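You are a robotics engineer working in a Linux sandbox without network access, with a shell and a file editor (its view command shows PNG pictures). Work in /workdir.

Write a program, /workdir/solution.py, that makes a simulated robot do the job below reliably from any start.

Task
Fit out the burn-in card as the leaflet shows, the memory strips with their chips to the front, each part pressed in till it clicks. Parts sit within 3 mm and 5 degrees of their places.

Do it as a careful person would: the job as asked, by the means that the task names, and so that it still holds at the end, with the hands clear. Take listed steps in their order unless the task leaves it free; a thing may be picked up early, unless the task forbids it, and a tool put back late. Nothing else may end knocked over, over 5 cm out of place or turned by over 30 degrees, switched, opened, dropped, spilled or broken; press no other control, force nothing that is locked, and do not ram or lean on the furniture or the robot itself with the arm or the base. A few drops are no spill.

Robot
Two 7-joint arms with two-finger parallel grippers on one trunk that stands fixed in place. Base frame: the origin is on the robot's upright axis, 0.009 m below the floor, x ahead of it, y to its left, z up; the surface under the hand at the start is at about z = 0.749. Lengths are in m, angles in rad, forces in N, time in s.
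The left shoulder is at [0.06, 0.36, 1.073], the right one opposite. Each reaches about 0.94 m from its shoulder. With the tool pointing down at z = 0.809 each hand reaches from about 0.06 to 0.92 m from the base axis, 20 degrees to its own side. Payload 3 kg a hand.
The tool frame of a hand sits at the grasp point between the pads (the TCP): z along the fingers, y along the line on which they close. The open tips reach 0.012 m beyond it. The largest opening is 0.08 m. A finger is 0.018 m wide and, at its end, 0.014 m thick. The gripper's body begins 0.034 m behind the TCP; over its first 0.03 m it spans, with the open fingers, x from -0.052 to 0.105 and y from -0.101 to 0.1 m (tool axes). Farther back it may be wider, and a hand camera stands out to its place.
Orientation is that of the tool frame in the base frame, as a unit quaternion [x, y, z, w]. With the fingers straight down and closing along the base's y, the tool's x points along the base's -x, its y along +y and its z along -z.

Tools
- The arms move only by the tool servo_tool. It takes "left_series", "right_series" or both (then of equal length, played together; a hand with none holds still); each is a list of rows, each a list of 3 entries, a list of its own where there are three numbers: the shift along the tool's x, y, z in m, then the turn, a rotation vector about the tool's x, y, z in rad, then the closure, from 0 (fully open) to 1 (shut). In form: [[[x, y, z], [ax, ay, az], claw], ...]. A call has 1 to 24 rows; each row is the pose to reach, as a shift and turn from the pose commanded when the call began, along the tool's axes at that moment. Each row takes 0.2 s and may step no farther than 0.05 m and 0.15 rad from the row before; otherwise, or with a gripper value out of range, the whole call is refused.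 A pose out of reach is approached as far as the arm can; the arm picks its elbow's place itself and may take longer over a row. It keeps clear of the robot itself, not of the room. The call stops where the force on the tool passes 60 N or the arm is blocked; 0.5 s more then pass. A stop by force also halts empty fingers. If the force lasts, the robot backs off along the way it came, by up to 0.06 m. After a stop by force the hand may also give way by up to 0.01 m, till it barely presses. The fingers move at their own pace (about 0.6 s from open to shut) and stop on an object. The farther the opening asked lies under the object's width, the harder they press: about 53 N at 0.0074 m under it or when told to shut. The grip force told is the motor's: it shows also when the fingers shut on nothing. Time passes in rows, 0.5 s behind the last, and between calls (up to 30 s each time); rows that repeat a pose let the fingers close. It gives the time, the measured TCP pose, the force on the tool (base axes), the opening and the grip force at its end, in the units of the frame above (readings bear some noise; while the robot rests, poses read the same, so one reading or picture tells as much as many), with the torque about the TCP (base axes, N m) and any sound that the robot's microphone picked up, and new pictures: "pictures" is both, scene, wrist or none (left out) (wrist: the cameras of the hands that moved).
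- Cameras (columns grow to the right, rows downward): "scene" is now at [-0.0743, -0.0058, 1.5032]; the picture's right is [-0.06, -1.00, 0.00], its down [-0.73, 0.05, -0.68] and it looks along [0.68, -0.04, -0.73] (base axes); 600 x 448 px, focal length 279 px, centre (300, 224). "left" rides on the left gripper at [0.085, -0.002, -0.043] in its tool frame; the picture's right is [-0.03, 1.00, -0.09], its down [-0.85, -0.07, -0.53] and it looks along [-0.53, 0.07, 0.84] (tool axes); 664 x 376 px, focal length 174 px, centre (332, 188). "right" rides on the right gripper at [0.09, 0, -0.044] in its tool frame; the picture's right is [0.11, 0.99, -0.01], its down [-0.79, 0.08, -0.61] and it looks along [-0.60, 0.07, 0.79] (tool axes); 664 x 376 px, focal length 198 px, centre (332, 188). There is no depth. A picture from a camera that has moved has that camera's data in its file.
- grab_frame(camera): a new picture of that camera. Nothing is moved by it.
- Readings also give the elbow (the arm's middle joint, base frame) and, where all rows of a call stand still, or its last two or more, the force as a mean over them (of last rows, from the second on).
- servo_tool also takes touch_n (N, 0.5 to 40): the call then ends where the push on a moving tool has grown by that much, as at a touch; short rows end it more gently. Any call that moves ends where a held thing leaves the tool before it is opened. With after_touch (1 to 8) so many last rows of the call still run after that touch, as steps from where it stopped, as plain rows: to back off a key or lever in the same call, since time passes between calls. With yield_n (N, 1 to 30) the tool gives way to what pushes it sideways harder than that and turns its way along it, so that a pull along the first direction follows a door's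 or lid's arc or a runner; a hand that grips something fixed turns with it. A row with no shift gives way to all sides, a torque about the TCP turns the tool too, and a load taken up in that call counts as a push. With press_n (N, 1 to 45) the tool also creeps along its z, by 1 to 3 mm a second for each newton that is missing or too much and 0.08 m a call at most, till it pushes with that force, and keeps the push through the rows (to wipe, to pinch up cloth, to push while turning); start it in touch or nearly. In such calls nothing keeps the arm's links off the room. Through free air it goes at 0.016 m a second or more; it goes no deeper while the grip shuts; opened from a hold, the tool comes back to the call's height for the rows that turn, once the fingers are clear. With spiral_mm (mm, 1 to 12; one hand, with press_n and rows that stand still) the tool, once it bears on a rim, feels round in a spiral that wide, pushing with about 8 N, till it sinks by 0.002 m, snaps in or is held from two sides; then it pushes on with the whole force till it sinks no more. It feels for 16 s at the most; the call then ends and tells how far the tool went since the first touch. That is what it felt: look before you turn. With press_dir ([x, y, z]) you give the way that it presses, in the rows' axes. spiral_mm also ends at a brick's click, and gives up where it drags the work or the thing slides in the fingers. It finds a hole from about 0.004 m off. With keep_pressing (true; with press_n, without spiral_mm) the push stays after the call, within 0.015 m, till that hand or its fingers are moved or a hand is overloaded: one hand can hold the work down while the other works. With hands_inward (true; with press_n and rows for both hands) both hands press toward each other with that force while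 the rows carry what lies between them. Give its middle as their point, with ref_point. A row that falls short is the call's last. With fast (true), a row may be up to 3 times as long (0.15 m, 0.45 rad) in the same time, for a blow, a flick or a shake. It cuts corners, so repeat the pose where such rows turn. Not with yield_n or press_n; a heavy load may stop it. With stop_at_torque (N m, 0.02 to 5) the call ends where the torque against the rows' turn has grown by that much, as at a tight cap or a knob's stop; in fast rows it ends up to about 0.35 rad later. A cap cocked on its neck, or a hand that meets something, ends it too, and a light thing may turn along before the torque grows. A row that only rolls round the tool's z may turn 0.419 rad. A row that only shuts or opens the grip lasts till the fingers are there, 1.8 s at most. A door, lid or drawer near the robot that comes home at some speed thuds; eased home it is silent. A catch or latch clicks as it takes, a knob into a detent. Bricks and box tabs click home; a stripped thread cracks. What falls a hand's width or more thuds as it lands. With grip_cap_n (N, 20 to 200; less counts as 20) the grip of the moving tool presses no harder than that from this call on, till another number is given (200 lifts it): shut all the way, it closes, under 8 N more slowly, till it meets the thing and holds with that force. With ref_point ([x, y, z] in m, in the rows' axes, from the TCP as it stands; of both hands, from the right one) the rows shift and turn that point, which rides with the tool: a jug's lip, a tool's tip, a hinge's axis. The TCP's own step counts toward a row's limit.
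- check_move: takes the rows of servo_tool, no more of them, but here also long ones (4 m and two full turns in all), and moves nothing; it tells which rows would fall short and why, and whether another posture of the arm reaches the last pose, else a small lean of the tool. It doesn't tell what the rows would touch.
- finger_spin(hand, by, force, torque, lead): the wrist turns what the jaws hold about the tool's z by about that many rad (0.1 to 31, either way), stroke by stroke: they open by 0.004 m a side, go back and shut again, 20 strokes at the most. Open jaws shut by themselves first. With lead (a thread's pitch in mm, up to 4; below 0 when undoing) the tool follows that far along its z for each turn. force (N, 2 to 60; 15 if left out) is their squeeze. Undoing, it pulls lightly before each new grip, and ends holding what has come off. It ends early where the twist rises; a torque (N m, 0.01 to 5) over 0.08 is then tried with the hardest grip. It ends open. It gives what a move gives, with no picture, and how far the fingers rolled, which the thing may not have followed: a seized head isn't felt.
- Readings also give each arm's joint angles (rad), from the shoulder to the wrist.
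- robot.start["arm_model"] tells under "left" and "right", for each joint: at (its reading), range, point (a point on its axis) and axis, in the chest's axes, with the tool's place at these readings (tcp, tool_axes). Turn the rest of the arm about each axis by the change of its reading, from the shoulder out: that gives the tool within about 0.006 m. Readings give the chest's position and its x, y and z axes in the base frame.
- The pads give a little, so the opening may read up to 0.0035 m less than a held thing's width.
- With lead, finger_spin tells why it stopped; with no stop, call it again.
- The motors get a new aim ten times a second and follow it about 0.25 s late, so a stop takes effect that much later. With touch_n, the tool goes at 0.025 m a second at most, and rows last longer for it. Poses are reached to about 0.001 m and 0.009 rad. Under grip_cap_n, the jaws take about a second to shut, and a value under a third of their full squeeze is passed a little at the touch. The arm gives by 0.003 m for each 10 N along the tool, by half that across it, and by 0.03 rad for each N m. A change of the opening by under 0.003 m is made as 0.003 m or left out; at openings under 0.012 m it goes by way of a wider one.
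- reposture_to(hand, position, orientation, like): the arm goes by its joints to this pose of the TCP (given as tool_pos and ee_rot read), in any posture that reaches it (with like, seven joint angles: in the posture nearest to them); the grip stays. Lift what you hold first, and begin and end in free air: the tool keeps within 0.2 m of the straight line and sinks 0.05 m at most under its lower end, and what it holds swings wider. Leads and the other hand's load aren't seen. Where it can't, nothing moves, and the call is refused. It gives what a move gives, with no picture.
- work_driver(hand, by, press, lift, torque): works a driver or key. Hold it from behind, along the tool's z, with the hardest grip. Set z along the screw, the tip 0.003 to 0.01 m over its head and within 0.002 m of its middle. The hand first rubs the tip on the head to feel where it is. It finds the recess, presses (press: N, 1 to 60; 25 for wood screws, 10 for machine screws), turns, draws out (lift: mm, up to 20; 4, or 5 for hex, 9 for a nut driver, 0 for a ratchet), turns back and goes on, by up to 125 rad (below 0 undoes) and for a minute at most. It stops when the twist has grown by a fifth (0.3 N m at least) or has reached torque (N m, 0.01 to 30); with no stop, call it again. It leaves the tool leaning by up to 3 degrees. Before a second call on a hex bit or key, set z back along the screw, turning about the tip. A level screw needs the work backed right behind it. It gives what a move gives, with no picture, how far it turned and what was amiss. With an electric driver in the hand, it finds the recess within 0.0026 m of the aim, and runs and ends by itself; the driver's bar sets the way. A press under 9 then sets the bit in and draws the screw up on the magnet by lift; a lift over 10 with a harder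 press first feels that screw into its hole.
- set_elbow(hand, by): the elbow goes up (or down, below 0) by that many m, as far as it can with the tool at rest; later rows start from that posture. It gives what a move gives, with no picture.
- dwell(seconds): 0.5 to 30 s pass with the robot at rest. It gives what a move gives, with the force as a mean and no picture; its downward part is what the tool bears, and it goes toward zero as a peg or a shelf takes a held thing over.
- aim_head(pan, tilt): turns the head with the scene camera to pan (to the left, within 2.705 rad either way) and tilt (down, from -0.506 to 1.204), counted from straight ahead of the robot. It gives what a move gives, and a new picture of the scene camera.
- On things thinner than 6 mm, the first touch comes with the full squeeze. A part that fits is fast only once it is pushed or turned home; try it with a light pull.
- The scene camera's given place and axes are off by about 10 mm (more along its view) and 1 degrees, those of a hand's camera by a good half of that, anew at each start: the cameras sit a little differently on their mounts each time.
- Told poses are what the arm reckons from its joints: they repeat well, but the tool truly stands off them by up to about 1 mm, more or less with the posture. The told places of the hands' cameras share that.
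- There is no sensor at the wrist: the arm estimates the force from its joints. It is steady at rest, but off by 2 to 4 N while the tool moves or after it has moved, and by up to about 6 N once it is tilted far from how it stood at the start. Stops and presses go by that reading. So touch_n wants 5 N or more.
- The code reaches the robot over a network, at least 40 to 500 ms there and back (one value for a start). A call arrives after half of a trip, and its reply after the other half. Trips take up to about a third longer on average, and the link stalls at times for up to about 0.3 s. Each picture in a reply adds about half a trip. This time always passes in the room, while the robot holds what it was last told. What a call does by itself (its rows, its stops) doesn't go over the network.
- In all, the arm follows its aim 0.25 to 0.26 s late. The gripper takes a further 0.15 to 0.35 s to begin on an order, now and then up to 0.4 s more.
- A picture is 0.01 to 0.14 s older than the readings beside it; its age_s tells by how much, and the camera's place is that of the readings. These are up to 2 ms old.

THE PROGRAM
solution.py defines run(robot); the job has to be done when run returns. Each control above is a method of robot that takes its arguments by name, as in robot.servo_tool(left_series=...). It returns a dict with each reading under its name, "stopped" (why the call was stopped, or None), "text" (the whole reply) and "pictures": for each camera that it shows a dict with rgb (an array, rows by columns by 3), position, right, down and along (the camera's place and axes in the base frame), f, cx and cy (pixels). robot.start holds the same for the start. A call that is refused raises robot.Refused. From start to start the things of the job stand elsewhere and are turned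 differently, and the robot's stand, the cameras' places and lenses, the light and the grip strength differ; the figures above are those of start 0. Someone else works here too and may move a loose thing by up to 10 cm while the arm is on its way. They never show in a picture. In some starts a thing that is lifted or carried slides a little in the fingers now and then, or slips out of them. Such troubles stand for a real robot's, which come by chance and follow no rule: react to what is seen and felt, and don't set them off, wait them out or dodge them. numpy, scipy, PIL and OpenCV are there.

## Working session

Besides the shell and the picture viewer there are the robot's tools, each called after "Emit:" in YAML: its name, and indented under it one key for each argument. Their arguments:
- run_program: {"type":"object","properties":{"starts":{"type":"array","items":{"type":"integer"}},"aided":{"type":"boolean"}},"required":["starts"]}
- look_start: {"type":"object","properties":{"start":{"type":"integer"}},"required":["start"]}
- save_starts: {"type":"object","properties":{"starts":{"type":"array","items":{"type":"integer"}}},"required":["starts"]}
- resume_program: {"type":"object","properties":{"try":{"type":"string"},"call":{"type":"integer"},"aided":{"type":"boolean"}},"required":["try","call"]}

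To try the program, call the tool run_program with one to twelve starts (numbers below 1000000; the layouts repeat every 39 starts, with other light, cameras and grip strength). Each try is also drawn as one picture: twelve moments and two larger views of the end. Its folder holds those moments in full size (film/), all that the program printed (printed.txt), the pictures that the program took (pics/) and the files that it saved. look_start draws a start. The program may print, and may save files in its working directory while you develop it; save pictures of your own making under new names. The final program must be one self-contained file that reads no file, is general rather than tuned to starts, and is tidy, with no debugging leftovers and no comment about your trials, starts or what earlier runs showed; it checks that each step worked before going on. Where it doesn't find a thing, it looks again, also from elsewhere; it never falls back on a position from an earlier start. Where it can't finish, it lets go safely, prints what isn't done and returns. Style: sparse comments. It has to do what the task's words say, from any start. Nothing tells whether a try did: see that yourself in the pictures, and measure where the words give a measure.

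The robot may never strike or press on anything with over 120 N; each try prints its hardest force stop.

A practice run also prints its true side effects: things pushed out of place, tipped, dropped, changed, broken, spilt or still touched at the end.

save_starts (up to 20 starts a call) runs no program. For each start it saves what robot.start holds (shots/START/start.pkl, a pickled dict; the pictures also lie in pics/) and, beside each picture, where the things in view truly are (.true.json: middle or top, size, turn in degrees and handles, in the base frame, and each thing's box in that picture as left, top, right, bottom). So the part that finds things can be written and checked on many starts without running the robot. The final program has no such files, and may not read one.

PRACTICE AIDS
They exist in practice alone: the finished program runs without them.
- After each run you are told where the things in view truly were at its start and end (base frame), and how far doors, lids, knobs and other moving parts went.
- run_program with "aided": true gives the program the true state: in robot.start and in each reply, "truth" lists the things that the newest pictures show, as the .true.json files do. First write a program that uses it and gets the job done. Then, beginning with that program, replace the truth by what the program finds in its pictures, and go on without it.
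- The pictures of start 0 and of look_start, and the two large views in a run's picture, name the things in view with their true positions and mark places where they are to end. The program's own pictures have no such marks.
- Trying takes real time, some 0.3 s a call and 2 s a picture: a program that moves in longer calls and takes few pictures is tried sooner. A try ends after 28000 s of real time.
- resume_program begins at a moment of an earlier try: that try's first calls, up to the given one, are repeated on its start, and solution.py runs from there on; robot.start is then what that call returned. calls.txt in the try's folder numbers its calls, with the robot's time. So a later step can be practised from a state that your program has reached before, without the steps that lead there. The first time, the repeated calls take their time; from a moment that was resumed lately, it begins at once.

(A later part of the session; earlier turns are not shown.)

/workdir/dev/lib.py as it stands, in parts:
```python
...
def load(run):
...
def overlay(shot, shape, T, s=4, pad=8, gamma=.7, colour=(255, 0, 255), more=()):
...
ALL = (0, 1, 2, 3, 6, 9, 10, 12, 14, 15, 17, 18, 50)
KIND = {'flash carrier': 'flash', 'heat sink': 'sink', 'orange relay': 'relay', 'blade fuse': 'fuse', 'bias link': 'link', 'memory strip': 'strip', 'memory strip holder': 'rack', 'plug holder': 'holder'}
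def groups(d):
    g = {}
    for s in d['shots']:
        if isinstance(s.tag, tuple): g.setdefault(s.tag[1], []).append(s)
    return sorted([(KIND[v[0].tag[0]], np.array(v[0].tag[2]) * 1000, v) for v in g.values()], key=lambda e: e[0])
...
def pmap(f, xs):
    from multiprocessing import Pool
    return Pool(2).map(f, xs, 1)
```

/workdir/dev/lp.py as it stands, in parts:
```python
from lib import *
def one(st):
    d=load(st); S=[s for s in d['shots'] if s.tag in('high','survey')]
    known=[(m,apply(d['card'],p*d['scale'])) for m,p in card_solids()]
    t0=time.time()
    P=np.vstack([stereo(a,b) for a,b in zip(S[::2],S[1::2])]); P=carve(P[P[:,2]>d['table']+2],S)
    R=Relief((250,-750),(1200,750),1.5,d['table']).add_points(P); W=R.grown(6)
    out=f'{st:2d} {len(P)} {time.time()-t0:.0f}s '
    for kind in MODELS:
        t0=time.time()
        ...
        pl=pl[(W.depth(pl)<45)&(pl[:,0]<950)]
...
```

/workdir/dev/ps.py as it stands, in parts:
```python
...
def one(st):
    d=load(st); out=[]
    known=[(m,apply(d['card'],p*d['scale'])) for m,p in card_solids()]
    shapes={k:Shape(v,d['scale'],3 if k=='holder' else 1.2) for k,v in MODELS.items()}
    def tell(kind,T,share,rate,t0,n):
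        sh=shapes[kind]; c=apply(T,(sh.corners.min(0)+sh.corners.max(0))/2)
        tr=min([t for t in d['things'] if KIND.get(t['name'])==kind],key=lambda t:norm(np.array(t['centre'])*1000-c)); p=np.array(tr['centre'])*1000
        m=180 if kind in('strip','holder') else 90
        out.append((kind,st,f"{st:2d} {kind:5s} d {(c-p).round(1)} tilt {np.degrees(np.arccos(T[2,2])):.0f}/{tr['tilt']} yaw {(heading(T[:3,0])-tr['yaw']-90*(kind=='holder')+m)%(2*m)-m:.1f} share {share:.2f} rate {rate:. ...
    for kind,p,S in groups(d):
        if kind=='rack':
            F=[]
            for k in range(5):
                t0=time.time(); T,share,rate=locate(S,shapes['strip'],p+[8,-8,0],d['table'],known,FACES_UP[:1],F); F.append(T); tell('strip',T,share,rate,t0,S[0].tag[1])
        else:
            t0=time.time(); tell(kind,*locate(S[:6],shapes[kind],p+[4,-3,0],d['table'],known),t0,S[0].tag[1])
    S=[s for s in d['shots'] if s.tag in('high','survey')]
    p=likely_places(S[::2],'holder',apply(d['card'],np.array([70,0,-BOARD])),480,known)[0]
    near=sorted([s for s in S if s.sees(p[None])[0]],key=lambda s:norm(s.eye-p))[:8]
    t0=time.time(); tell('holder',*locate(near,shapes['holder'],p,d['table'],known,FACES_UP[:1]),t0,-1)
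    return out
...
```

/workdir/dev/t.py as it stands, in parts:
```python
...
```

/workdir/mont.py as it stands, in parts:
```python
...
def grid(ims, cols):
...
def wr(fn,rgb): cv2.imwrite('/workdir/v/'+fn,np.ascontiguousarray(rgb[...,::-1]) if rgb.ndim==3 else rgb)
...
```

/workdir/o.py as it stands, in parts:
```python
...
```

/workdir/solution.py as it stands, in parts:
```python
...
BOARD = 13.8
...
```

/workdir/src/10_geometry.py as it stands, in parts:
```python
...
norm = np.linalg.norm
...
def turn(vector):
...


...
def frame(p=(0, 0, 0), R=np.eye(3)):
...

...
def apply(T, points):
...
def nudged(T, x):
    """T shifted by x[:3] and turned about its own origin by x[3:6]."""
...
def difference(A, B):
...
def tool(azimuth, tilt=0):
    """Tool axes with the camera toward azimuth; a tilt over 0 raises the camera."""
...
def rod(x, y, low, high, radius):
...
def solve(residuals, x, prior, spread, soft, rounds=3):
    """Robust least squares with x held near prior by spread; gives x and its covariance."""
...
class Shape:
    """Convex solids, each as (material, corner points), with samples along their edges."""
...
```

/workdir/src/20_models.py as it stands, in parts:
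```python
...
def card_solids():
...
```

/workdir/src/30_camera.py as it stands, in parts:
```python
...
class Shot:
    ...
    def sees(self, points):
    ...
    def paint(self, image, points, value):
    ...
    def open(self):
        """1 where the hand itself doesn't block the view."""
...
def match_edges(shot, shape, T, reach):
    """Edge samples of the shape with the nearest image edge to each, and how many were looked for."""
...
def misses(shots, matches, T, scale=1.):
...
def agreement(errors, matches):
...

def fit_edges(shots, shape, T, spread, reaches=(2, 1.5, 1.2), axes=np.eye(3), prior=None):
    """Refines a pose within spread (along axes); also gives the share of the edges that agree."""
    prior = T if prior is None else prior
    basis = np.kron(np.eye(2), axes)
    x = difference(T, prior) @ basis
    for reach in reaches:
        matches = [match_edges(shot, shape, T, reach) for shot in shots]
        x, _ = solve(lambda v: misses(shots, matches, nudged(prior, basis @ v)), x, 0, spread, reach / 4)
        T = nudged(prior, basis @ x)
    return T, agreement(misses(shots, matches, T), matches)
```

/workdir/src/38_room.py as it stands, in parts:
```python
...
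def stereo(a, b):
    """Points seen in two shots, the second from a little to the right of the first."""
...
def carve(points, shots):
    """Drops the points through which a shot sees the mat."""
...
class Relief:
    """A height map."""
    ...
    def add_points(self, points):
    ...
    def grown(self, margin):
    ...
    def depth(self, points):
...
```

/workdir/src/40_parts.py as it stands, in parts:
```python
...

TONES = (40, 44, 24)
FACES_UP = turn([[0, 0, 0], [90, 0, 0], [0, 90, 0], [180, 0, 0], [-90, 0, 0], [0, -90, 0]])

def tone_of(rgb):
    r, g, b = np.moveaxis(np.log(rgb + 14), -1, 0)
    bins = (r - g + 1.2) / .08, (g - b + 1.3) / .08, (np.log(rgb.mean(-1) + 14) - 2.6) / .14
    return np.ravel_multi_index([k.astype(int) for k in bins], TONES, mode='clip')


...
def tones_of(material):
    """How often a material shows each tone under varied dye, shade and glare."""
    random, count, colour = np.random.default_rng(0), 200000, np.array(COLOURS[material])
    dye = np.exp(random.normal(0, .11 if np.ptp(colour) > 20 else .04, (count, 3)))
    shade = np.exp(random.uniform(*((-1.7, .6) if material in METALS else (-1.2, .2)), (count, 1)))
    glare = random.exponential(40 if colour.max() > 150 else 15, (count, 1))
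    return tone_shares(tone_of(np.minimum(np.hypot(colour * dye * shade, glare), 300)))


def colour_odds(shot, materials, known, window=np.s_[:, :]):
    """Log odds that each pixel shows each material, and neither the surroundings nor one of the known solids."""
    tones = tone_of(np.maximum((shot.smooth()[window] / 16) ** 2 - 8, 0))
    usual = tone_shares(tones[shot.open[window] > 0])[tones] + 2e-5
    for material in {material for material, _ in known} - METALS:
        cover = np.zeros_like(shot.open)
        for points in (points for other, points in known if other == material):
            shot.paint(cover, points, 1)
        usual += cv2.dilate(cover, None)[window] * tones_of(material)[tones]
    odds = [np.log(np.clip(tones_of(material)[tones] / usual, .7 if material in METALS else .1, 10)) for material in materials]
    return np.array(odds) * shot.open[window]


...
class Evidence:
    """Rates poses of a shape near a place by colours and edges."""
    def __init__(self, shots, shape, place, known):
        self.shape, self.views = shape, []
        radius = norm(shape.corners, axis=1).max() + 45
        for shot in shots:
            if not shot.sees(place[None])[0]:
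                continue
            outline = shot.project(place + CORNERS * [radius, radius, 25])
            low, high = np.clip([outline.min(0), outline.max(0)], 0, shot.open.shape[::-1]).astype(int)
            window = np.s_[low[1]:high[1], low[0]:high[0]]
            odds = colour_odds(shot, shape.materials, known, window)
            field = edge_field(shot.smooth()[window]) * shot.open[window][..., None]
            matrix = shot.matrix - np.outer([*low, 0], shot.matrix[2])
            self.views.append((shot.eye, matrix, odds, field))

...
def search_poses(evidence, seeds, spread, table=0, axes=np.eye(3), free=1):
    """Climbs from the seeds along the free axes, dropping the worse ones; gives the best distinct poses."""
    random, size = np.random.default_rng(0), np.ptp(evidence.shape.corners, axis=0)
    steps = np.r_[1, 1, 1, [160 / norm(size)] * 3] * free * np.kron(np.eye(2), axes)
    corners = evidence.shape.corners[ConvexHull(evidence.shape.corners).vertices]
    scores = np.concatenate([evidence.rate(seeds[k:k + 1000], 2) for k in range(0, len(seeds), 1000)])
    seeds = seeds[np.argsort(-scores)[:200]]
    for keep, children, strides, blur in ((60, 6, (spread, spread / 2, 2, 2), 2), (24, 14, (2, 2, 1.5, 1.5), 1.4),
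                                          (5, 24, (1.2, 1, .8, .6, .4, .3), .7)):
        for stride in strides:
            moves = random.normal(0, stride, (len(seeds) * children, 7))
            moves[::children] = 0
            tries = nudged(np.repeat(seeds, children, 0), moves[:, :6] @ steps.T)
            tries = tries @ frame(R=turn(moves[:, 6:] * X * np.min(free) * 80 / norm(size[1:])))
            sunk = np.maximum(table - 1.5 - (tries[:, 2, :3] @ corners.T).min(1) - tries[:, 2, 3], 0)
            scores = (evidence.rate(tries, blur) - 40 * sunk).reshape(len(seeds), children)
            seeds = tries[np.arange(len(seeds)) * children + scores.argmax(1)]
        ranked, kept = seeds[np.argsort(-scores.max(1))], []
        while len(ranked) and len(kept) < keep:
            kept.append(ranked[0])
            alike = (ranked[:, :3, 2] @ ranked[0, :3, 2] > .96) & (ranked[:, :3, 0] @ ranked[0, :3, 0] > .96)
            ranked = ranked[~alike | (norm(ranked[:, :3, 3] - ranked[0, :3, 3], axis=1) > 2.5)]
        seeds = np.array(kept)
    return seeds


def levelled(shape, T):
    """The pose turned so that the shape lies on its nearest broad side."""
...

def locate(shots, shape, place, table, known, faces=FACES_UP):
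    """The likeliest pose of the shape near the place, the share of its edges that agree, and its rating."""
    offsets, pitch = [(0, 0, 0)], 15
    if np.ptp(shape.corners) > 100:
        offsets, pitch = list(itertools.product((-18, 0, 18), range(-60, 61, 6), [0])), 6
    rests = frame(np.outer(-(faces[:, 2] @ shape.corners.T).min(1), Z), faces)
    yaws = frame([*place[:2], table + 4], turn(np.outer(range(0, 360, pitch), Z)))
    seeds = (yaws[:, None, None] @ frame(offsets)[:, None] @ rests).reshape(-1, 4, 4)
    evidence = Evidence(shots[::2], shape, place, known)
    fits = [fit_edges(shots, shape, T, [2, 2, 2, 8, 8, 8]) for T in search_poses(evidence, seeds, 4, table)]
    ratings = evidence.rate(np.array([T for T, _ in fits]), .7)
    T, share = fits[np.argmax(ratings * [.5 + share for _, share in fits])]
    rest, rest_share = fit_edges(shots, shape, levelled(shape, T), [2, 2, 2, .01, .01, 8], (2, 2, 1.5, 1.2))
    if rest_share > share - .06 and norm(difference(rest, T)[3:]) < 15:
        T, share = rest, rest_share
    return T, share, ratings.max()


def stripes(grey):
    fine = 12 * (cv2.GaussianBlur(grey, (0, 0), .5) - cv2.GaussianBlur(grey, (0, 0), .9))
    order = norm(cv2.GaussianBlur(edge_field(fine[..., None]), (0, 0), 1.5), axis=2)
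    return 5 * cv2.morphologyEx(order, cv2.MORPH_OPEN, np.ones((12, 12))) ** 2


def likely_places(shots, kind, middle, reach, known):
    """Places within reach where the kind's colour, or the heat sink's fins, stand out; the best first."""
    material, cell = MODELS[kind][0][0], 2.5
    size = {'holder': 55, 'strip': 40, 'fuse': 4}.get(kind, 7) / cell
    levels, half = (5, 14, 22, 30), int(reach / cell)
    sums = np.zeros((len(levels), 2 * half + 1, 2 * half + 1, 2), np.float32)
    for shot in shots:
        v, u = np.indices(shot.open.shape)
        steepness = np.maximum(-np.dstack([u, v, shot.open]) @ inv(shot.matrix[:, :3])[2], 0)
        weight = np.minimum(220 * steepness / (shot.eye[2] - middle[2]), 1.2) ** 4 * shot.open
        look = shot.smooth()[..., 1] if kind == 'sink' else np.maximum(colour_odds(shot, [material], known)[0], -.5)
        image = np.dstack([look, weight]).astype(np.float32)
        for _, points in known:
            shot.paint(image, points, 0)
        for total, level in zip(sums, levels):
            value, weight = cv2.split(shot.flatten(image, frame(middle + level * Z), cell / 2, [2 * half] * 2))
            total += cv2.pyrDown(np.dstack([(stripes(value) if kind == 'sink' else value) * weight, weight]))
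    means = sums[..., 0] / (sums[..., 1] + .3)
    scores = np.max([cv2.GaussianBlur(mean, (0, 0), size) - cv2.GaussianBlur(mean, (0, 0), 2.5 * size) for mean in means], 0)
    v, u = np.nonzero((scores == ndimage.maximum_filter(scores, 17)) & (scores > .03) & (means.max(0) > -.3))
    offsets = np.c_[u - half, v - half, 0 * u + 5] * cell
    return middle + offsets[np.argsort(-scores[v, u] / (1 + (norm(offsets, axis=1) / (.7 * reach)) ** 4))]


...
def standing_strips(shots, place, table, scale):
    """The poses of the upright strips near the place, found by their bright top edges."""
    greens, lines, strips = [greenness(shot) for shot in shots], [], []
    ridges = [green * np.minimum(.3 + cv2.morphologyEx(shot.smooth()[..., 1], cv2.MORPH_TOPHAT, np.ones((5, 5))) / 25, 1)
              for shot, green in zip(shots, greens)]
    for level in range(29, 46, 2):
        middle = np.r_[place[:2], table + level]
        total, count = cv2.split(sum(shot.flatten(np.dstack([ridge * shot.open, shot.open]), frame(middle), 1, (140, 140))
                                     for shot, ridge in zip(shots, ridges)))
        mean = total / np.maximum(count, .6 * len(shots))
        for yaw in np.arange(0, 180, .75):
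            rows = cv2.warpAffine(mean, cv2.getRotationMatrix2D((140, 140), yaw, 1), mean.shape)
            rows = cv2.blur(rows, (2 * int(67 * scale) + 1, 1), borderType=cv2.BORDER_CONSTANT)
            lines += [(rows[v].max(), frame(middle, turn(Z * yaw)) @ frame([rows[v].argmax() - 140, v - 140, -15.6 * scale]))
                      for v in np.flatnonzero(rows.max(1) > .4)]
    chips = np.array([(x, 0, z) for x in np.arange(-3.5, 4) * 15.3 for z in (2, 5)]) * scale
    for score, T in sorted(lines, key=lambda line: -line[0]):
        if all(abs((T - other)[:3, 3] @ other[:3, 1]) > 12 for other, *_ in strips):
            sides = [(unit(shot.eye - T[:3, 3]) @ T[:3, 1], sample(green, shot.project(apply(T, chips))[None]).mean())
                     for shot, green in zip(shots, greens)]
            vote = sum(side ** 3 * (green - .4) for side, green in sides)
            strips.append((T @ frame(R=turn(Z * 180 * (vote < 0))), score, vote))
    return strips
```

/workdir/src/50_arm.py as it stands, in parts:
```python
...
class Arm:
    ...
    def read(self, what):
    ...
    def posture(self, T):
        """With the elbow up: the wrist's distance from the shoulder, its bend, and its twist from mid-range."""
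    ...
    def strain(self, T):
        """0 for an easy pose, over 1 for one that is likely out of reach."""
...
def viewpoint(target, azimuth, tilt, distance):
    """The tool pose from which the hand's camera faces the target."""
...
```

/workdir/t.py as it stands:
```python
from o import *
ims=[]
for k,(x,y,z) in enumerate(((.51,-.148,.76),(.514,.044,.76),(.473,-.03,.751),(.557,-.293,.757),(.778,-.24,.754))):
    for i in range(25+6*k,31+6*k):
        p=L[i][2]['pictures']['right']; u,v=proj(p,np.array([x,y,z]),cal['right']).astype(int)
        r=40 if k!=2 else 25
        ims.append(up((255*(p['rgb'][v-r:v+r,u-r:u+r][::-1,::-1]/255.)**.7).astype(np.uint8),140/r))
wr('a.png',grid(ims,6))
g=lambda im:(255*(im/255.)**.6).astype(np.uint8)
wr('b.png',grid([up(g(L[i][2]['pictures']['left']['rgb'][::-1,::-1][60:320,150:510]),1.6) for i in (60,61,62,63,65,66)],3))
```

```bash
cd /workdir && sed -i 's/cv2.morphologyEx(shot.smooth()\[..., 1\], cv2.MORPH_TOPHAT/cv2.morphologyEx(green * shot.smooth()[..., 1], cv2.MORPH_TOPHAT/' src/40_parts.py && cd dev && python3 t.py
cat > t2.py <<'E'
from lib import *
class J: reply={f'{n}_{k}':v for n in('left','right') for k,v in(('tool_pos',[.4,0,1]),('ee_rot',[0,1,0,0]))}
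L,R=Arm(J,'left',1),Arm(J,'right',-1)
# left holds, right looks
for S in ([450,0,860],[500,0,880],[480,-40,860]):
  for ta,tb,yaw in ((55,55,0),(55,55,20),(45,60,20)):
    S=np.array(S,float)
    B=viewpoint(S,90-yaw,tb,95)
    print(S,ta,tb,yaw,'B',np.round(R.posture(B)),round(R.strain(B),2),'A',[np.round(L.posture(frame(S,tool(-90+yaw,ta)@turn(Z*r))@frame(-15*Z))).astype(int).tolist() for r in (-90,0,90,180)])
E
python3 t2.py; grep -n "" ../runs/011_start0/calls.txt | head -3 | cut -c1-300; cat ../runs/011_start0/printed.txt | cut -c1-330 | sed -n '1,14p'
```

```text
0 | 0.85 [-1  1  2] 0 v0.20 | 0.83 [0 1 2] 0 v0.19 | 0.82 [-1  0  2] 1 v0.21 | 0.81 [1 1 4] 0 v0.24 1.1
1 | 0.86 [ 0 -1  1] 0 v0.23 | 0.85 [ 0 -1  1] 0 v0.23 | 0.83 [0 0 1] 0 v0.21 | 0.82 [0 0 1] 0 v0.20 1.1
2 | 0.89 [-1 -1  1] 0 v0.13 | 0.89 [-2 -1  1] 1 v0.12 | 0.86 [-2 -1  1] 0 v0.14 | 0.85 [-1 -2  1] 0 v0.19 1.1
3 | 0.87 [0 0 1] -0 v0.17 | 0.86 [ 0 -1  1] -0 v0.16 | 0.83 [1 0 1] 0 v0.22 | 0.81 [ 0 -1  1] 0 v0.20 | 0.42 [-101 -134    3] -79 v0.14 1.0
6 | 0.86 [ 0 -1  1] 0 v0.21 | 0.85 [1 0 1] 0 v0.23 | 0.85 [1 0 1] 0 v0.24 | 0.84 [-1  1  1] 0 v0.24 1.1
9 | 0.84 [ 0 -1  1] 0 v0.15 | 0.84 [0 0 1] 0 v0.19 | 0.83 [ 1 -1  3] 1 v0.21 | 0.80 [0 1 3] 1 v0.26 | 0.43 [  3 -11  -9] -178 v0.14 1.1
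10 | 0.91 [ 2 -1  1] -0 v0.26 | 0.90 [ 2 -1  1] 0 v0.12 | 0.88 [ 1 -2  3] 0 v0.39 | 0.86 [ 2 -1  1] 0 v0.05 | 0.46 [ -3 -11  -9] -180 v0.17 1.1
12 | 0.87 [ 0 -1  0] 0 v0.17 | 0.86 [ 0 -1  0] -0 v0.20 | 0.80 [ 1 -2  2] -0 v0.24 | 0.75 [ 0 -1  0] -0 v0.20 1.1
14 | 0.85 [0 0 2] -1 v0.20 | 0.85 [1 0 2] -1 v0.19 | 0.84 [0 0 2] -1 v0.21 | 0.83 [-1  0  2] 0 v0.23 1.1
15 | 0.87 [0 0 2] 0 v0.17 | 0.86 [-1  0  2] 0 v0.14 | 0.84 [-1  0  2] -0 v0.13 | 0.82 [ 1 -1  2] 0 v0.17 1.0
17 | 0.92 [ 0 -1  0] 0 v0.13 | 0.90 [ 0 -1  0] 0 v0.25 | 0.86 [0 0 2] 0 v0.04 | 0.85 [-1  0  2] 0 v0.41 | 0.53 [  0  11 -10] 1 v0.34 1.2
18 | 0.89 [-2  0  1] 1 v0.14 | 0.88 [-1  0  1] 1 v0.24 | 0.87 [-1  1  1] 1 v0.37 | 0.85 [ 2 -1  1] 1 v0.06 1.1
50 | 0.90 [0 0 0] 0 v0.18 | 0.87 [0 0 0] 0 v0.19 | 0.86 [0 0 2] -0 v0.21 | 0.82 [0 1 2] 0 v0.20 1.1
[450.   0. 860.] 55 55 0 B [395.  47.  77.] 0.0 A [[407, 45, 170], [407, 45, 80], [407, 45, -10], [407, 45, -100]]
[450.   0. 860.] 55 55 20 B [368.  38.  69.] 0.0 A [[394, 35, 163], [394, 35, 73], [394, 35, -17], [394, 35, -107]]
[450.   0. 860.] 45 60 20 B [362.  46.  64.] 0.0 A [[412, 22, 179], [412, 22, 89], [412, 22, -1], [412, 22, -91]]
[500.   0. 880.] 55 55 0 B [429.  48.  83.] 0.0 A [[440, 46, 177], [440, 46, 87], [440, 46, -3], [440, 46, -93]]
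[500.   0. 880.] 55 55 20 B [400.  37.  77.] 0.0 A [[425, 33, 171], [425, 33, 81], [425, 33, -9], [425, 33, -99]]
[500.   0. 880.] 45 60 20 B [395.  43.  71.] 0.0 A [[438, 22, -170], [438, 22, 100], [438, 22, 10], [438, 22, -80]]
[480. -40. 860.] 55 55 0 B [404.  50.  78.] 0.0 A [[449, 43, 175], [449, 43, 85], [449, 43, -5], [449, 43, -95]]
[480. -40. 860.] 55 55 20 B [370.  41.  71.] 0.0 A [[439, 32, 166], [439, 32, 76], [439, 32, -14], [439, 32, -104]]
[480. -40. 860.] 45 60 20 B [366.  47.  66.] 0.0 A [[457, 20, -173], [457, 20, 97], [457, 20, 7], [457, 20, -83]]
1:1 3.0 s servo_tool
2:2 5.3 s servo_tool
3:3 7.1 s servo_tool
grip left 8.4 at [467.2 -37.4 762.6] err [-0.1  0.4  0. ] [ 0.2 -0.3  0.1] F [0.3, -1.5, 0.7] op 0.0165 52.8 []
A left 15.6 at [420.5  -0.5 850.5] err [ 0.5 -0.5  0.5] [-0.  -0.1  0.1] F [0.3, -1.8, -2.2] op 0.0165 52.9 []
B right 19.1 at [419.6 -85.9 934.8] err [-0.4 -0.2  0.1] [-0.2  0.2 -0.2] F [1.0, -1.7, 1.5] op 0.014 0.1 []
B right 21.4 at [420.3 -46.7 888.5] err [ 0.3  0.4 -0.3] [-0.2  0.1  0. ] F [0.0, -2.1, 0.3] op 0.014 0.1 []
B right 23.6 at [420.6 -30.8 869.9] err [0.6 0.3 0.3] [-0.2  0.  -0. ] F [0.1, 0.0, -0.4] op 0.014 0.0 []
B right 26.0 at [420.2 -22.8 859.9] err [ 0.2  0.2 -0.1] [-0.2  0.1  0. ] F [0.3, 0.5, 1.5] op 0.014 0.2 []
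[0.1, -1.4, -0.7] [-0.578, 0.929, 0.916, 2.496, -1.045, -0.208, -0.468] [0.941, 0.211, -0.241, 2.471, 1.641, 0.557, -0.789]
Bgrip right 28.0 at [419.9 -22.4 859.9] err [-0.1  0.6 -0.1] [-0.2 -0.   0.1] F [-1.0, -0.1, 1.1] op 0.0039 52.7 []
[0.6, -1.6, -0.7]
Aopen left 29.1 at [419.8   0.1 849.6] err [-0.2  0.1 -0.4] [ 0.2 -0.  -0.1] F [0.0, -1.5, -0.4] op 0.0266 0.0 []
B right 31.4 at [420.2 -59.7 904. ] err [ 0.2  0.3 -0.1] [-0.2  0.1  0. ] F [-0.7, -0.5, 0.0] op 0.0039 52.6 []
   TRUE [([0.63, -0.255, 0.751], -171.0, 87, [0.748, 0.755]), ([0.42, -0.052, 0.894], -1.0, 38, [0.885, 0.903]), ([0.673, 0.032, 0.766], -91.0, 0, [0.749, 0.783])]
   TRUE [([0.63, -0.255, 0.751], -171.0, 87, [0.748, 0.755]), ([0.451, -0.1, 0.887], 89.0, 2, [0.878, 0.897])]
(array([ 450.4, -100.3,  899.6]), array([[-0.02, -1.  , -0.  ],
```

```bash
cd /workdir && python3 - <<'E'
p='src/40_parts.py'; s=open(p).read()
s=s.replace("""        for _, points in known:
            shot.paint(image, points, 0)
""","")
s=s.replace("v - 140, -15.6 * scale]","v - 140, -14.3 * scale]").replace("rows.max(1) > .4","rows.max(1) > .65")
s=s.replace("for score, T in sorted","for _, T in sorted").replace("for other, *_ in strips","for other in strips").replace("strips.append((T @ frame(R=turn(Z * 180 * (vote < 0))), score, vote))","strips.append(T @ frame(R=turn(Z * 180 * (vote < 0))))")
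open(p,'w').write(s)
E
cd dev; cat > t.py <<'E'
from lib import *
def one(st):
    d=load(st); S=[s for s in d['shots'] if s.tag in('survey',)]
    known=[(m,apply(d['card'],p*d['scale'])) for m,p in card_solids()]
    P=np.vstack([stereo(a,b) for a,b in zip(S[::2],S[1::2])]); P=carve(P[P[:,2]>d['table']+2],S)
    W=Relief((250,-750),(1200,750),1.5,d['table']).add_points(P).grown(3)
    out=[]
    for kind in list(MODELS)[1:-1]:
        sh=Shape(MODELS[kind],d['scale'],1.2)
        pl=likely_places(S[::2],kind,apply(d['card'],np.array([70,0,-BOARD])),480,known)
        pl=pl[(W.depth(pl)<45)&(pl[:,0]<950)]
        tr=np.array([t['centre'] for t in d['things'] if KIND.get(t['name'])==kind])*1000
        for p in pl[:4]:
            pairs=sorted([q for q in zip(S[::2],S[1::2]) if q[0].sees(p[None])[0]],key=lambda q:norm(q[0].eye-p))[:3]
            if not pairs: continue
            T,share,rate=locate(sum(pairs,()),sh,p,d['table'],known)
            out.append((kind,norm(tr-T[:3,3],axis=1).min()<12,round(float(share),2),int(rate),st))
    return out
R=sum(pmap(one,ALL),[])
for kind in list(MODELS)[1:-1]:
    t=sorted([r[2:] for r in R if r[:2]==(kind,True)],key=lambda r:r[0]*r[1]); print(kind,len(t),'true',t[:4],t[len(t)//2],'\n   false',sorted([r[2:] for r in R if r[:2]==(kind,False)],key=lambda r:-r[0]*r[1])[:6])
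E
python3 t.py; for k in relay fuse flash link; do grep $k /tmp/o.txt | sed 's/ t [0-9.]*$//' | awk '{print $(NF-2), $0}' | sort -n | head -4 | cut -d' ' -f2-; done; grep fuse /tmp/o.txt | grep -o 'tilt [0-9/]*' | tr -d 'tilt\n'
```

```text
relay 13 true [(0.59, 365, 14), (0.43, 525, 10), (0.63, 602, 2), (0.74, 554, 50)] (0.6, 839, 17) 
   false [(0.5, 626, 10), (0.45, 650, 6), (0.5, 537, 18), (0.45, 580, 14), (0.38, 619, 50), (0.41, 561, 2)]
fuse 25 true [(0.6, 166, 6), (0.59, 225, 15), (0.64, 219, 50), (0.69, 208, 50)] (0.65, 345, 17) 
   false [(0.49, 362, 10), (0.38, 317, 50), (0.42, 284, 1), (0.49, 164, 6), (0.38, 210, 10), (0.38, 208, 9)]
flash 26 true [(0.59, 477, 50), (0.59, 1301, 15), (0.78, 1032, 14), (0.63, 1340, 15)] (0.81, 1520, 1) 
   false [(0.42, 891, 12), (0.37, 956, 17), (0.4, 764, 15), (0.36, 749, 0), (0.37, 717, 50), (0.38, 697, 1)]
sink 13 true [(0.46, 934, 17), (0.46, 964, 9), (0.51, 906, 2), (0.55, 1013, 15)] (0.57, 1889, 14) 
   false [(0.39, 1860, 1), (0.39, 1731, 0), (0.36, 1707, 12), (0.38, 1617, 14), (0.37, 1645, 3), (0.41, 1451, 50)]
link 23 true [(0.58, 127, 3), (0.69, 194, 9), (0.82, 212, 10), (0.75, 239, 50)] (0.68, 752, 17) 
   false [(0.29, 231, 50), (0.27, 198, 15), (0.29, 103, 50), (0.28, 85, 1), (0.21, 94, 15), (0.29, 67, 10)]
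10 relay d [0.4 0.4 1.2] tilt 87/90 yaw 0.3 share 0.63 rate 702
14 relay d [ 0.5 -0.1 -0.1] tilt 90/90 yaw 0.5 share 0.63 rate 1007
15 relay d [-0.2 -0.1 -0.7] tilt 90/90 yaw 0.9 share 0.64 rate 1128
 9 relay d [0.8 1.  1.3] tilt 89/90 yaw 0.8 share 0.68 rate 937
10 fuse  d [12.1 -6.3  4.3] tilt 152/102 yaw 2.4 share 0.26 rate 242
 6 fuse  d [1.4 0.4 2.6] tilt 127/103 yaw -3.0 share 0.47 rate 188
15 fuse  d [ 0.   0.8 -0.6] tilt 86/87 yaw -0.8 share 0.56 rate 229
 9 fuse  d [0.8 0.6 1.7] tilt 86/87 yaw 0.3 share 0.60 rate 571
50 flash d [-12.8 -20.   21.5] tilt 78/0 yaw -22.5 share 0.06 rate -1623
 9 flash d [-0.   0.5  1.5] tilt 0/0 yaw -0.1 share 0.65 rate 2091
 9 flash d [0.7 0.9 1.7] tilt 0/0 yaw 0.2 share 0.65 rate 1848
 3 flash d [-0.5  0.2 -0.1] tilt 0/0 yaw -0.1 share 0.71 rate 2174
 3 link  d [0.2 0.2 0.2] tilt 90/90 yaw -0.1 share 0.66 rate 183
 3 link  d [ 0.1  1.1 -0.6] tilt 90/90 yaw -0.6 share 0.67 rate 424
14 link  d [ 0.  -0.2  0.1] tilt 90/90 yaw 0.7 share 0.71 rate 1122
15 link  d [-0.9  0.5 -0.3] tilt 90/90 yaw -0.0 share 0.72 rate 683
 86/87 86/87 86/87 86/87 86/87 86/87 86/87 86/87 127/103 86/87 77/87 152/102 91/87 86/87 86/87 86/87 86/87 77/87 86/87 86/87 86/87 86/87 86/87 86/87
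```

```bash
cd /workdir && python3 - <<'E'
p='src/40_parts.py'; s=open(p).read()
s=s.replace("& (ranked[:, :3, 0] @ ranked[0, :3, 0] > .96)","& (abs(ranked[:, :3, 0] @ ranked[0, :3, 0]) > .96)")
s=s.replace("dye = np.exp(random.normal(0, .11 if np.ptp(colour) > 20 else .04, (count, 3)))","dye = np.exp(random.normal(0, .04 + .14 * np.sqrt(np.ptp(colour) / (colour + 60)), (count, 3)))")
s=s.replace("offsets, pitch = [(0, 0, 0)], 15","offsets, pitch = list(itertools.product((-6, 0, 6), (-6, 0, 6), (-3, 3))), 15")
open(p,'w').write(s)
E
cd dev; python3 - <<'E'
s=open('ps.py').read()
a=s.index("        if kind=='rack':"); b=s.index("            t0=time.time(); tell(kind,*locate")
s=s[:a]+"        if kind!='rack':\n"+s[b:]
open('ps.py','w').write(s)
E
cat > worst.sh <<'E'
for k in relay fuse flash link sink holder; do grep $k /tmp/o.txt | sed 's/ t [0-9.]*$//' | awk '{print $(NF-2), $0}' | sort -n | head -3 | cut -d' ' -f2-; done; grep fuse /tmp/o.txt | grep -o 'tilt [0-9/]*' | tr -d 'tilt\n'
E
python3 ps.py > /tmp/o.txt; sh worst.sh; grep -h "short by" -r ../runs/*/printed.txt | head -2 | cut -c1-600
```

```text
10 relay d [0.4 0.5 1.2] tilt 90/90 yaw 1.5 share 0.59 rate 728
 9 relay d [0.6 1.  1.3] tilt 90/90 yaw 0.8 share 0.61 rate 983
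14 relay d [ 0.5 -0.  -0.1] tilt 90/90 yaw 0.5 share 0.63 rate 1047
10 fuse  d [10.5 -3.8  1.3] tilt 156/102 yaw 3.3 share 0.31 rate 207
 6 fuse  d [0.2 0.3 0.1] tilt 110/103 yaw -0.8 share 0.56 rate 202
15 fuse  d [ 0.2  1.  -0.7] tilt 86/87 yaw -0.7 share 0.57 rate 223
50 flash d [ -7.1 -18.1  19.8] tilt 77/0 yaw -50.9 share 0.06 rate -1591
 9 flash d [0.6 0.9 1.7] tilt 0/0 yaw 0.3 share 0.64 rate 1835
 9 flash d [-0.   0.5  1.6] tilt 0/0 yaw -0.0 share 0.67 rate 2041
 3 link  d [ 0.1  1.  -0.6] tilt 90/90 yaw -0.6 share 0.66 rate 690
 3 link  d [0.2 0.2 0.2] tilt 90/90 yaw 0.0 share 0.67 rate 495
15 link  d [-0.9  0.5 -0.3] tilt 90/90 yaw 0.1 share 0.72 rate 836
15 sink  d [-1.6  0.3  0.4] tilt 0/0 yaw 4.1 share 0.45 rate 1459
 3 sink  d [ 1.1  0.7 -1.1] tilt 4/0 yaw 4.4 share 0.55 rate 2405
 9 sink  d [1.8 0.8 0.7] tilt 3/0 yaw 0.3 share 0.61 rate 1240
 9 holder d [-18.   -1.2   8.7] tilt 0/0 yaw 0.4 share 0.18 rate -8033
15 holder d [-7.4 -0.6  0.8] tilt 0/0 yaw -2.5 share 0.23 rate -6967
 0 holder d [-0.1  0.7 -4. ] tilt 0/0 yaw -0.0 share 0.43 rate -3002
 86/87 86/87 86/87 86/87 86/87 86/87 86/87 86/87 110/103 86/87 77/87 156/102 86/87 86/87 86/87 86/87 86/87 77/87 86/87 86/87 86/87 86/87 86/87 86/87over left 31.8 at [727.5 113.2 843.8] err [-15.6  59.5   1.3] [ -1.8  -1.  -24.6] F [-2.1, 19.9, -0.2] op 0.0017 53.0 ['left hand out of reach, approached as far as the arm can: row 7 (row 7: the arm would meet the other arm; short by 0.018 m and 0.14 rad)', 'stops so far: 1, the hardest at 60 N']
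None left 34.1 at [730.  104.7 816.1] err [-26.7 107.9  19.2] [ -5.3  -0.2 -23.2] F [4.4, 25.1, 13.7] op 0.0017 53.1 ['left hand out of reach, approached as far as the arm can: row 1 (row 1: the arm would meet the other arm; short by 0.019 m and 0.0 rad)', 'stops so far: 1, the hardest at 60 N']
```

```bash
cd /workdir/dev; cat > t.py <<'E'
from lib import *
ims=[]
for st,kind,i in ((10,'fuse',0),(10,'fuse',1),(15,'sink',0)):
    d=load(st); known=[(m,apply(d['card'],p*d['scale'])) for m,p in card_solids()]
    sh=Shape(MODELS[kind],d['scale'],1.2)
    _,p,S=[g for g in groups(d) if g[0]==kind][i]
    T,share,rate=locate(S[:6],sh,p+[4,-3,0],d['table'],known); print(share,rate)
    T2,share,rate=locate(S,sh,p,d['table'],known); 
    ev=Evidence(S[:6:2],sh,p,known); print(' 4 views',share,rate,difference(T,T2),ev.rate(T2[None],.7),ev.rate(np.array([T,T2]),2))
    ims+=[overlay(s,sh,T,5,12,more=[(sh,T2,(0,255,0))]) for s in S[::2]]
wr('a.png',grid(ims,4))
E
python3 t.py
```

```text
0.3099688473520249 207.3515307108561
 4 views 0.701120797011208 280.0953600406647 [   6.56   -1.87   -1.15   69.81  -20.76 -156.16] [216.91] [146.4    8.78]
0.6549520766773163 362.7628657023112
 4 views 0.6538922155688622 306.9113759994507 [-0.    0.12  0.31 -0.   -0.    0.43] [328.48] [108.07 101.54]
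0.4478172882335935 1459.1103337605794
 4 views 0.43661060802069857 1507.308090686798 [  -1.94   -0.94    2.1    -0.     -0.   -178.79] [1453.84] [1260.97 1292.22]
```

View /workdir/v/a.png

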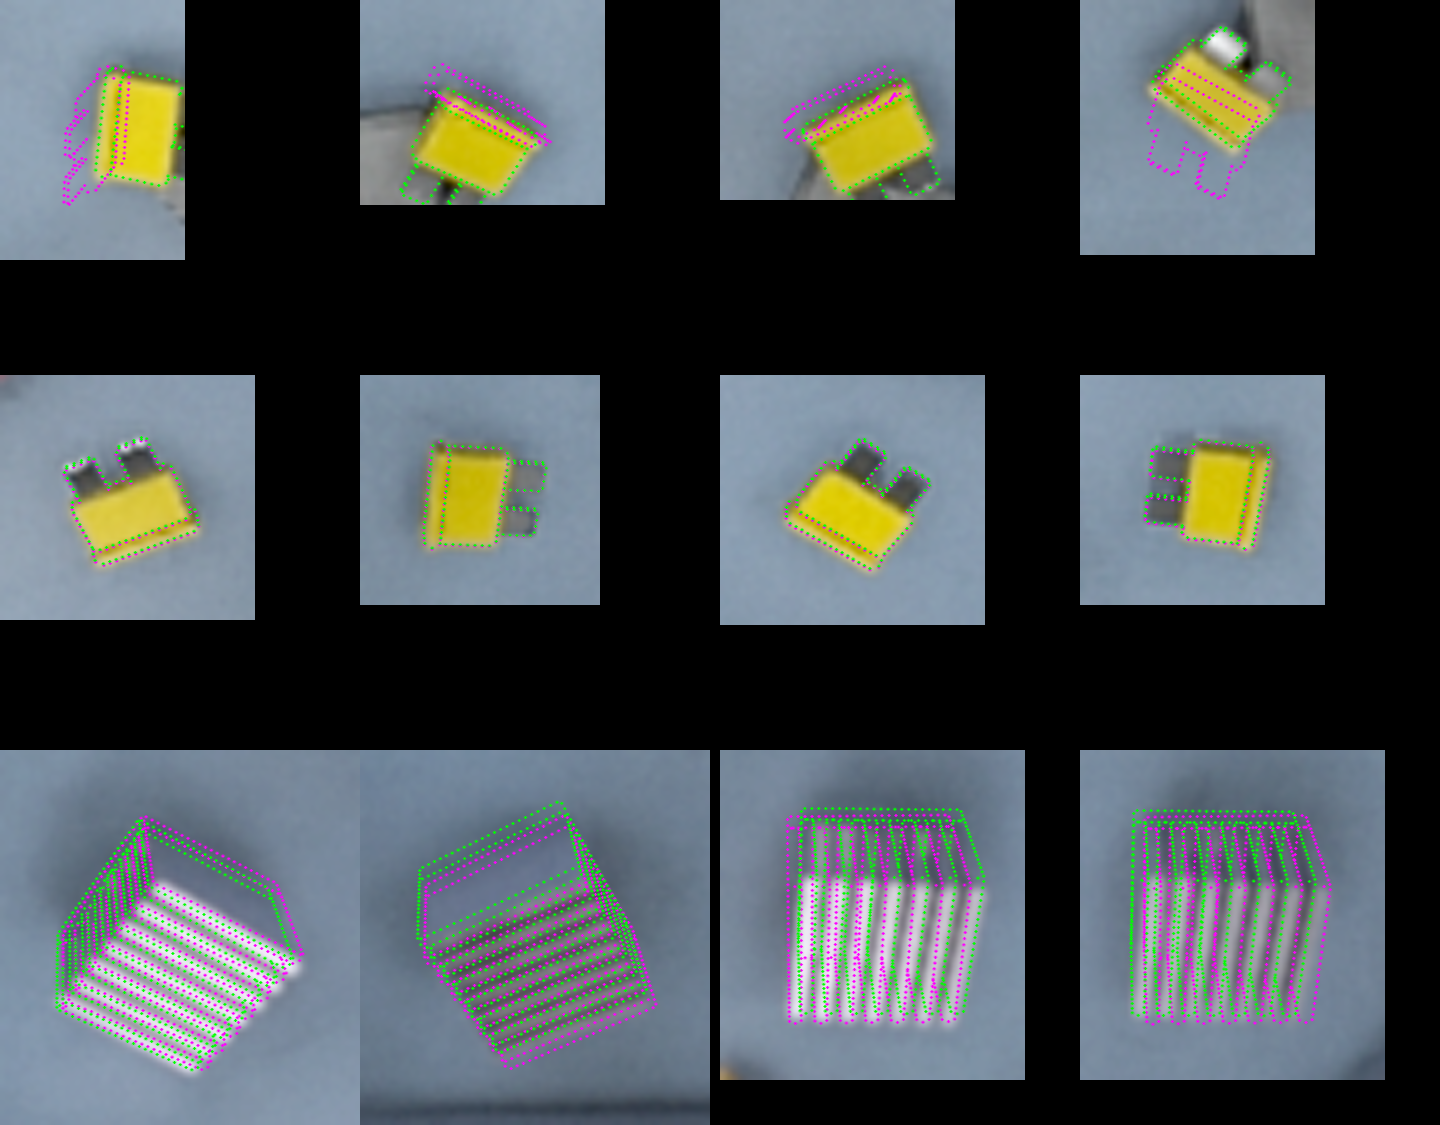

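```bash
cd /workdir && python3 - <<'E'
p='src/40_parts.py'; s=open(p).read()
s=s.replace("TONES = (40, 44, 24)","TONES = (36, 36, 24)")
s=s.replace("""    r, g, b = np.moveaxis(np.log(rgb + 14), -1, 0)
    bins = (r - g + 1.2) / .08, (g - b + 1.3) / .08,""","""    r, g, b = np.moveaxis(np.log(rgb + 14 + .25 * rgb.max(-1, keepdims=True)), -1, 0)
    bins = (r - g + 1) / .07, (g - b + 1) / .07,""")
s=s.replace("dye = np.exp(random.normal(0, .04 + .14 * np.sqrt(np.ptp(colour) / (colour + 60)), (count, 3)))","dyed = np.maximum(random.normal(colour, .035 * colour + .1 * np.ptp(colour), (count, 3)), 0)")
s=s.replace("np.hypot(colour * dye * shade, glare)","np.hypot(dyed * shade, glare)")
s=s.replace("def colour_odds(shot, materials, known, window=np.s_[:, :]):","def colour_odds(shot, materials, known, surroundings, window=np.s_[:, :]):")
s=s.replace("tones[shot.open[window] > 0]","tones[surroundings[window] > 0]")
s=s.replace("colour_odds(shot, [material], known)[0]","colour_odds(shot, [material], known, shot.open)[0]")
s=s.replace("""            odds = colour_odds(shot, shape.materials, known, window)
""","""            surroundings = shot.open.copy()
            shot.paint(surroundings, place + rod(0, 0, -5, 15, radius - 42), 0)
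            odds = colour_odds(shot, shape.materials, known, surroundings, window)
""")
a=s.index('def locate('); b=s.index('def stripes')
s=s[:a]+'''def best_fit(shots, evidence, poses, spread, axes=np.eye(3)):
    """Fits the poses to the edges, then shakes the best one out of any false hold."""
    fits = [fit_edges(shots, evidence.shape, T, spread, axes) for T in poses]
    ratings = evidence.rate(np.array([T for T, _ in fits]), .7)
    best = fits[np.argmax(ratings / (abs(ratings).max() + 1) + [share for _, share in fits])]
    for shake in np.random.default_rng(0).normal(0, .6, (10, 6)) * np.minimum(spread, 3) @ np.kron(np.eye(2), axes).T:
        if .3 < best[1] < .72:
            fit = fit_edges(shots, evidence.shape, nudged(best[0], shake), spread, axes)
            best = max(best, fit, key=lambda each: each[1])
    return best


def resting_poses(shape, place, faces, offsets, pitch):
    rests = frame(np.outer(-(faces[:, 2] @ shape.corners.T).min(1), Z), faces)
    yaws = frame(place, turn(np.outer(range(0, 360, pitch), Z)))
    return (yaws[:, None, None] @ frame(list(itertools.product(*offsets)))[:, None] @ rests).reshape(-1, 4, 4)


def locate(shots, shape, place, table, known):
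    """The likeliest pose of a part lying near the place, and the share of its edges that agree."""
    if np.ptp(shape.corners) > 100:
        seeds = resting_poses(shape, place, FACES_UP[[1, 4]], ((-18, 0, 18), range(-30, 31, 6), (-3, 12)), 8)
    else:
        seeds = resting_poses(shape, place, FACES_UP, ((-6, 0, 6), (-6, 0, 6), (-4, 2, 10)), 15)
    evidence = Evidence(shots[::2], shape, place, known)
    T, share = best_fit(shots, evidence, search_poses(evidence, seeds, 4, table), [2, 2, 2, 8, 8, 8])
    rest, rest_share = best_fit(shots, evidence, [levelled(shape, T)], [2, 2, 2, .01, .01, 8])
    return (rest, rest_share) if rest_share > share - .05 and norm(difference(rest, T)[3:]) < 15 else (T, share)


def locate_holder(shots, shape, place, table):
    seeds = resting_poses(shape, [*place[:2], table], FACES_UP[:1], (range(-30, 31, 10), range(-30, 31, 10), [0]), 6)
    evidence = Evidence(shots[::2], shape, place, ())
    T = search_poses(evidence, seeds, 4, free=[1, 1, 0, 0, 0, 1])[0]
    return max((fit_edges(shots, shape, T @ way, FLAT) for way in BOTH_WAYS), key=lambda fit: fit[1])


'''+s[b:]
s=s.replace("FACES_UP = ","FLAT = (3, 3, .3, .01, .01, 2)\nBOTH_WAYS = frame(R=turn([0 * Z, 180 * Z]))\nFACES_UP = ")
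open(p,'w').write(s)
p='src/30_camera.py'; s=open(p).read()
a=s.index('def fit_edges(')
s=s[:a]+'''def fit_edges(shots, shape, start, spread, axes=np.eye(3), reaches=(2, 1.5, 1.2, 1.2)):
    """Refines a pose within spread (along axes); also gives the share of the edges that agree."""
    basis, x, T = np.kron(np.eye(2), axes), np.zeros(6), start
    for reach in reaches:
        matches = [match_edges(shot, shape, T, reach) for shot in shots]
        x, _ = solve(lambda v: misses(shots, matches, nudged(start, basis @ v)), x, 0, spread, reach / 4, 2)
        T = nudged(start, basis @ x)
    return T, agreement(misses(shots, matches, T), matches)
'''
open(p,'w').write(s)
E
cd dev; sed -i "s/tell('holder',\*locate(near,shapes\['holder'\],p,d\['table'\],known,FACES_UP\[:1\])/tell('holder',*locate_holder(near,shapes['holder'],p,d['table'])/; s/def tell(kind,T,share,rate,t0,n)/def tell(kind,T,share,t0,n,rate=0)/; s/p+\[4,-3,0\]/np.r_[p[:2]+[4,-3],d['table']+5]/" ps.py; python3 ps.py > /tmp/o.txt; sh worst.sh; echo; python3 lp.py | cut -c14-
```

```text
 9 relay d [0.7 0.9 1.2] tilt 90/90 yaw 0.9 share 0.62 rate 0
10 relay d [0.6 0.4 0.9] tilt 90/90 yaw 1.8 share 0.64 rate 0
14 relay d [ 0.4 -0.   0.1] tilt 90/90 yaw 0.3 share 0.64 rate 0
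 6 fuse  d [-0.5  0.1 -0.8] tilt 104/103 yaw 1.0 share 0.61 rate 0
 9 fuse  d [0.9 0.6 1.8] tilt 86/87 yaw 0.5 share 0.61 rate 0
15 fuse  d [ 0.1  0.8 -0.4] tilt 77/87 yaw -1.1 share 0.63 rate 0
50 flash d [19.1 -0.8 41.5] tilt 126/0 yaw 83.2 share 0.22 rate 0
 9 flash d [0.7 0.9 1.8] tilt 0/0 yaw 0.3 share 0.66 rate 0
 9 flash d [-0.   0.5  1.5] tilt 0/0 yaw -0.0 share 0.67 rate 0
 3 link  d [0.2 0.5 0.3] tilt 90/90 yaw 0.0 share 0.67 rate 0
 3 link  d [-0.1  1.  -0.4] tilt 90/90 yaw 0.2 share 0.70 rate 0
14 link  d [ 0.  -0.2  0.1] tilt 90/90 yaw 0.7 share 0.72 rate 0
14 sink  d [-1.6  0.7  1.2] tilt 0/0 yaw -1.1 share 0.64 rate 0
10 sink  d [-0.6 -1.7 -0.8] tilt 0/0 yaw 0.4 share 0.66 rate 0
12 sink  d [ 1.2  1.5 -0.7] tilt 0/0 yaw -0.5 share 0.70 rate 0
18 holder d [-1.8  0.9  0.9] tilt 0/0 yaw -2.9 share 0.34 rate 0
15 holder d [-1.5  0.3 -0.4] tilt 0/0 yaw 0.3 share 0.35 rate 0
12 holder d [-1.8 -0.2  0.1] tilt 0/0 yaw -0.2 share 0.44 rate 0
 86/87 86/87 86/87 86/87 86/87 86/87 86/87 86/87 104/103 86/87 77/87 111/102 90/87 86/87 86/87 86/87 86/87 77/87 77/87 86/87 86/87 86/87 86/87 86/87
| strip 0(16) | relay 0(4) | fuse 1(3) 0(2) | flash 2(1) 1(2) | sink 0(5) | link 1(4) 0(5) | holder 0(16) 1.3s
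| strip 0(5) | relay 0(5) | fuse 0(2) 1(3) | flash 1(1) 2(2) | sink 0(3) | link 0(6) 1(5) | holder 0(2) 1.3s
| strip 0(11) | relay 0(3) | fuse 0(3) 0(25) | flash 2(2) 1(3) | sink 0(3) | link 0(5) 1(5) | holder 0(10) 1.3s
| strip 0(1) | relay 0(3) | fuse 0(3) 1(3) | flash 2(2) 0(4) | sink 0(2) | link 1(5) 0(6) | holder 0(25) 1.3s
| strip 0(13) | relay 0(3) | fuse 0(3) 1(4) | flash 1(4) 2(3) | sink 0(2) | link 1(6) 0(3) | holder 0(10) 1.3s
| strip 0(12) | relay 0(4) | fuse 0(1) 1(6) | flash 1(2) 2(4) | sink 0(1) | link 1(5) 0(4) | holder 0(31) 1.2s
| strip 0(8) | relay 0(6) | fuse 1(6) 0(4) | flash 0(1) 2(8) | sink 0(5) | link 0(4) 1(5) | holder 0(4) 1.5s
| strip 0(9) | relay 0(4) | fuse 0(5) 1(2) | flash 1(2) 2(4) | sink 0(2) | link 0(5) 1(6) | holder 0(10) 1.3s
| strip 0(10) | relay 0(4) | fuse 1(4) 0(5) | flash 0(3) 1(2) | sink 0(1) | link 1(6) 0(6) | holder 0(8) 1.3s
| strip 0(7) | relay 0(4) | fuse 1(2) 0(5) | flash 2(1) 1(2) | sink 0(3) | link 1(5) 0(6) | holder 0(30) 1.4s
| strip 0(9) | relay 1(4) | fuse 1(3) 0(3) | flash 1(3) 0(2) | sink 0(5) | link 1(6) 0(6) | holder 0(3) 1.3s
| strip 0(10) | relay 0(4) | fuse 1(3) 0(2) | flash 1(4) 2(3) | sink 0(3) | link 0(5) 1(6) | holder 0(12) 1.3s
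| strip 0(15) | relay 0(4) | fuse 1(6) 0(5) | flash 0(3) 3(8) 7(7) | sink 0(3) | link 1(4) 0(4) | holder 0(25) 1.3s
```

```bash
cd /workdir && for r in 004 005 006 007 008 010 011; do grep -h -A3 "snap" runs/${r}_start0/printed.txt | grep -E "snap|TRUE" | cut -c1-260 | tail -3; done; grep -h "force on the tool changed" runs/*/printed.txt | tail -1 | cut -c1-500
```

```text
press45 right 135.8 at [623.1  10.  793.2] err [ 0.3 -0.4 -1.7] [-0.  -0.1 -0.1] F [-11.0, -12.2, 45.4] op 0.0263 53.0 ['left_mean force: [0.93, -1.78, 0.25]', 'right_mean force: [-10.12, -10.91, 42.72]', 'heard: snap', 'stops so far: 4, the hardest at 70 N']
   TRUE [([0.621, 0.01, 0.776], 89.0, 0, [0.765, 0.787]), ([0.673, 0.032, 0.766], -91.0, 0, [0.749, 0.783])]
   TRUE [([0.694, -0.049, 0.774], 89.0, 0, [0.765, 0.784]), ([0.674, 0.033, 0.766], -91.0, 0, [0.749, 0.783])]
push12 right 251.0 at [625.3 -42.2 785.5] err [ 1.8  1.4 10.4] [ 0.2 -0.7 -0. ] F [6.6, 4.9, 21.1] op 0.0277 53.0 ['heard: snap']
   TRUE [([0.636, -0.042, 0.777], 89.0, 0, [0.763, 0.791]), ([0.612, -0.144, 0.76], 146.0, 90, [0.755, 0.764]), ([0.674, 0.033, 0.766], -91.0, 0, [0.749, 0.783])]
push12 right 50.5 at [693.8 -49.8 787. ] err [ 2.   1.1 10.9] [ 0.1 -0.2  0. ] F [-1.8, -2.2, 20.0] op 0.0039 52.8 ['heard: snap']
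   TRUE [([0.63, -0.255, 0.751], -171.0, 87, [0.748, 0.755]), ([0.694, -0.05, 0.774], 89.0, 0, [0.765, 0.784]), ([0.673, 0.032, 0.766], -91.0, 0, [0.749, 0.783])]
   TRUE [([0.664, 0.273, 0.771], -159.0, 3, [0.755, 0.786]), ([0.672, 0.25, 0.771], -159.0, 0, [0.755, 0.786]), ([0.681, 0.228, 0.771], -159.0, 4, [0.755, 0.786]), ([0.4, 0.097, 0.751], -179.0, 90, [0.749, 0.752])]
B right 96.3 at [401.4 -40.1 913.8] err [ 3.4 -8.9 14.3] [ 3.3 -0.9 -0.6] F [0.2, -2.6, -1.8] op 0.0148 0.1 ["stopped in row 6 (right hand): the force on the tool changed by as much as was asked (hand on the other arm); the commanded pose now lies on the row's line, as far along as the tool got"]
```

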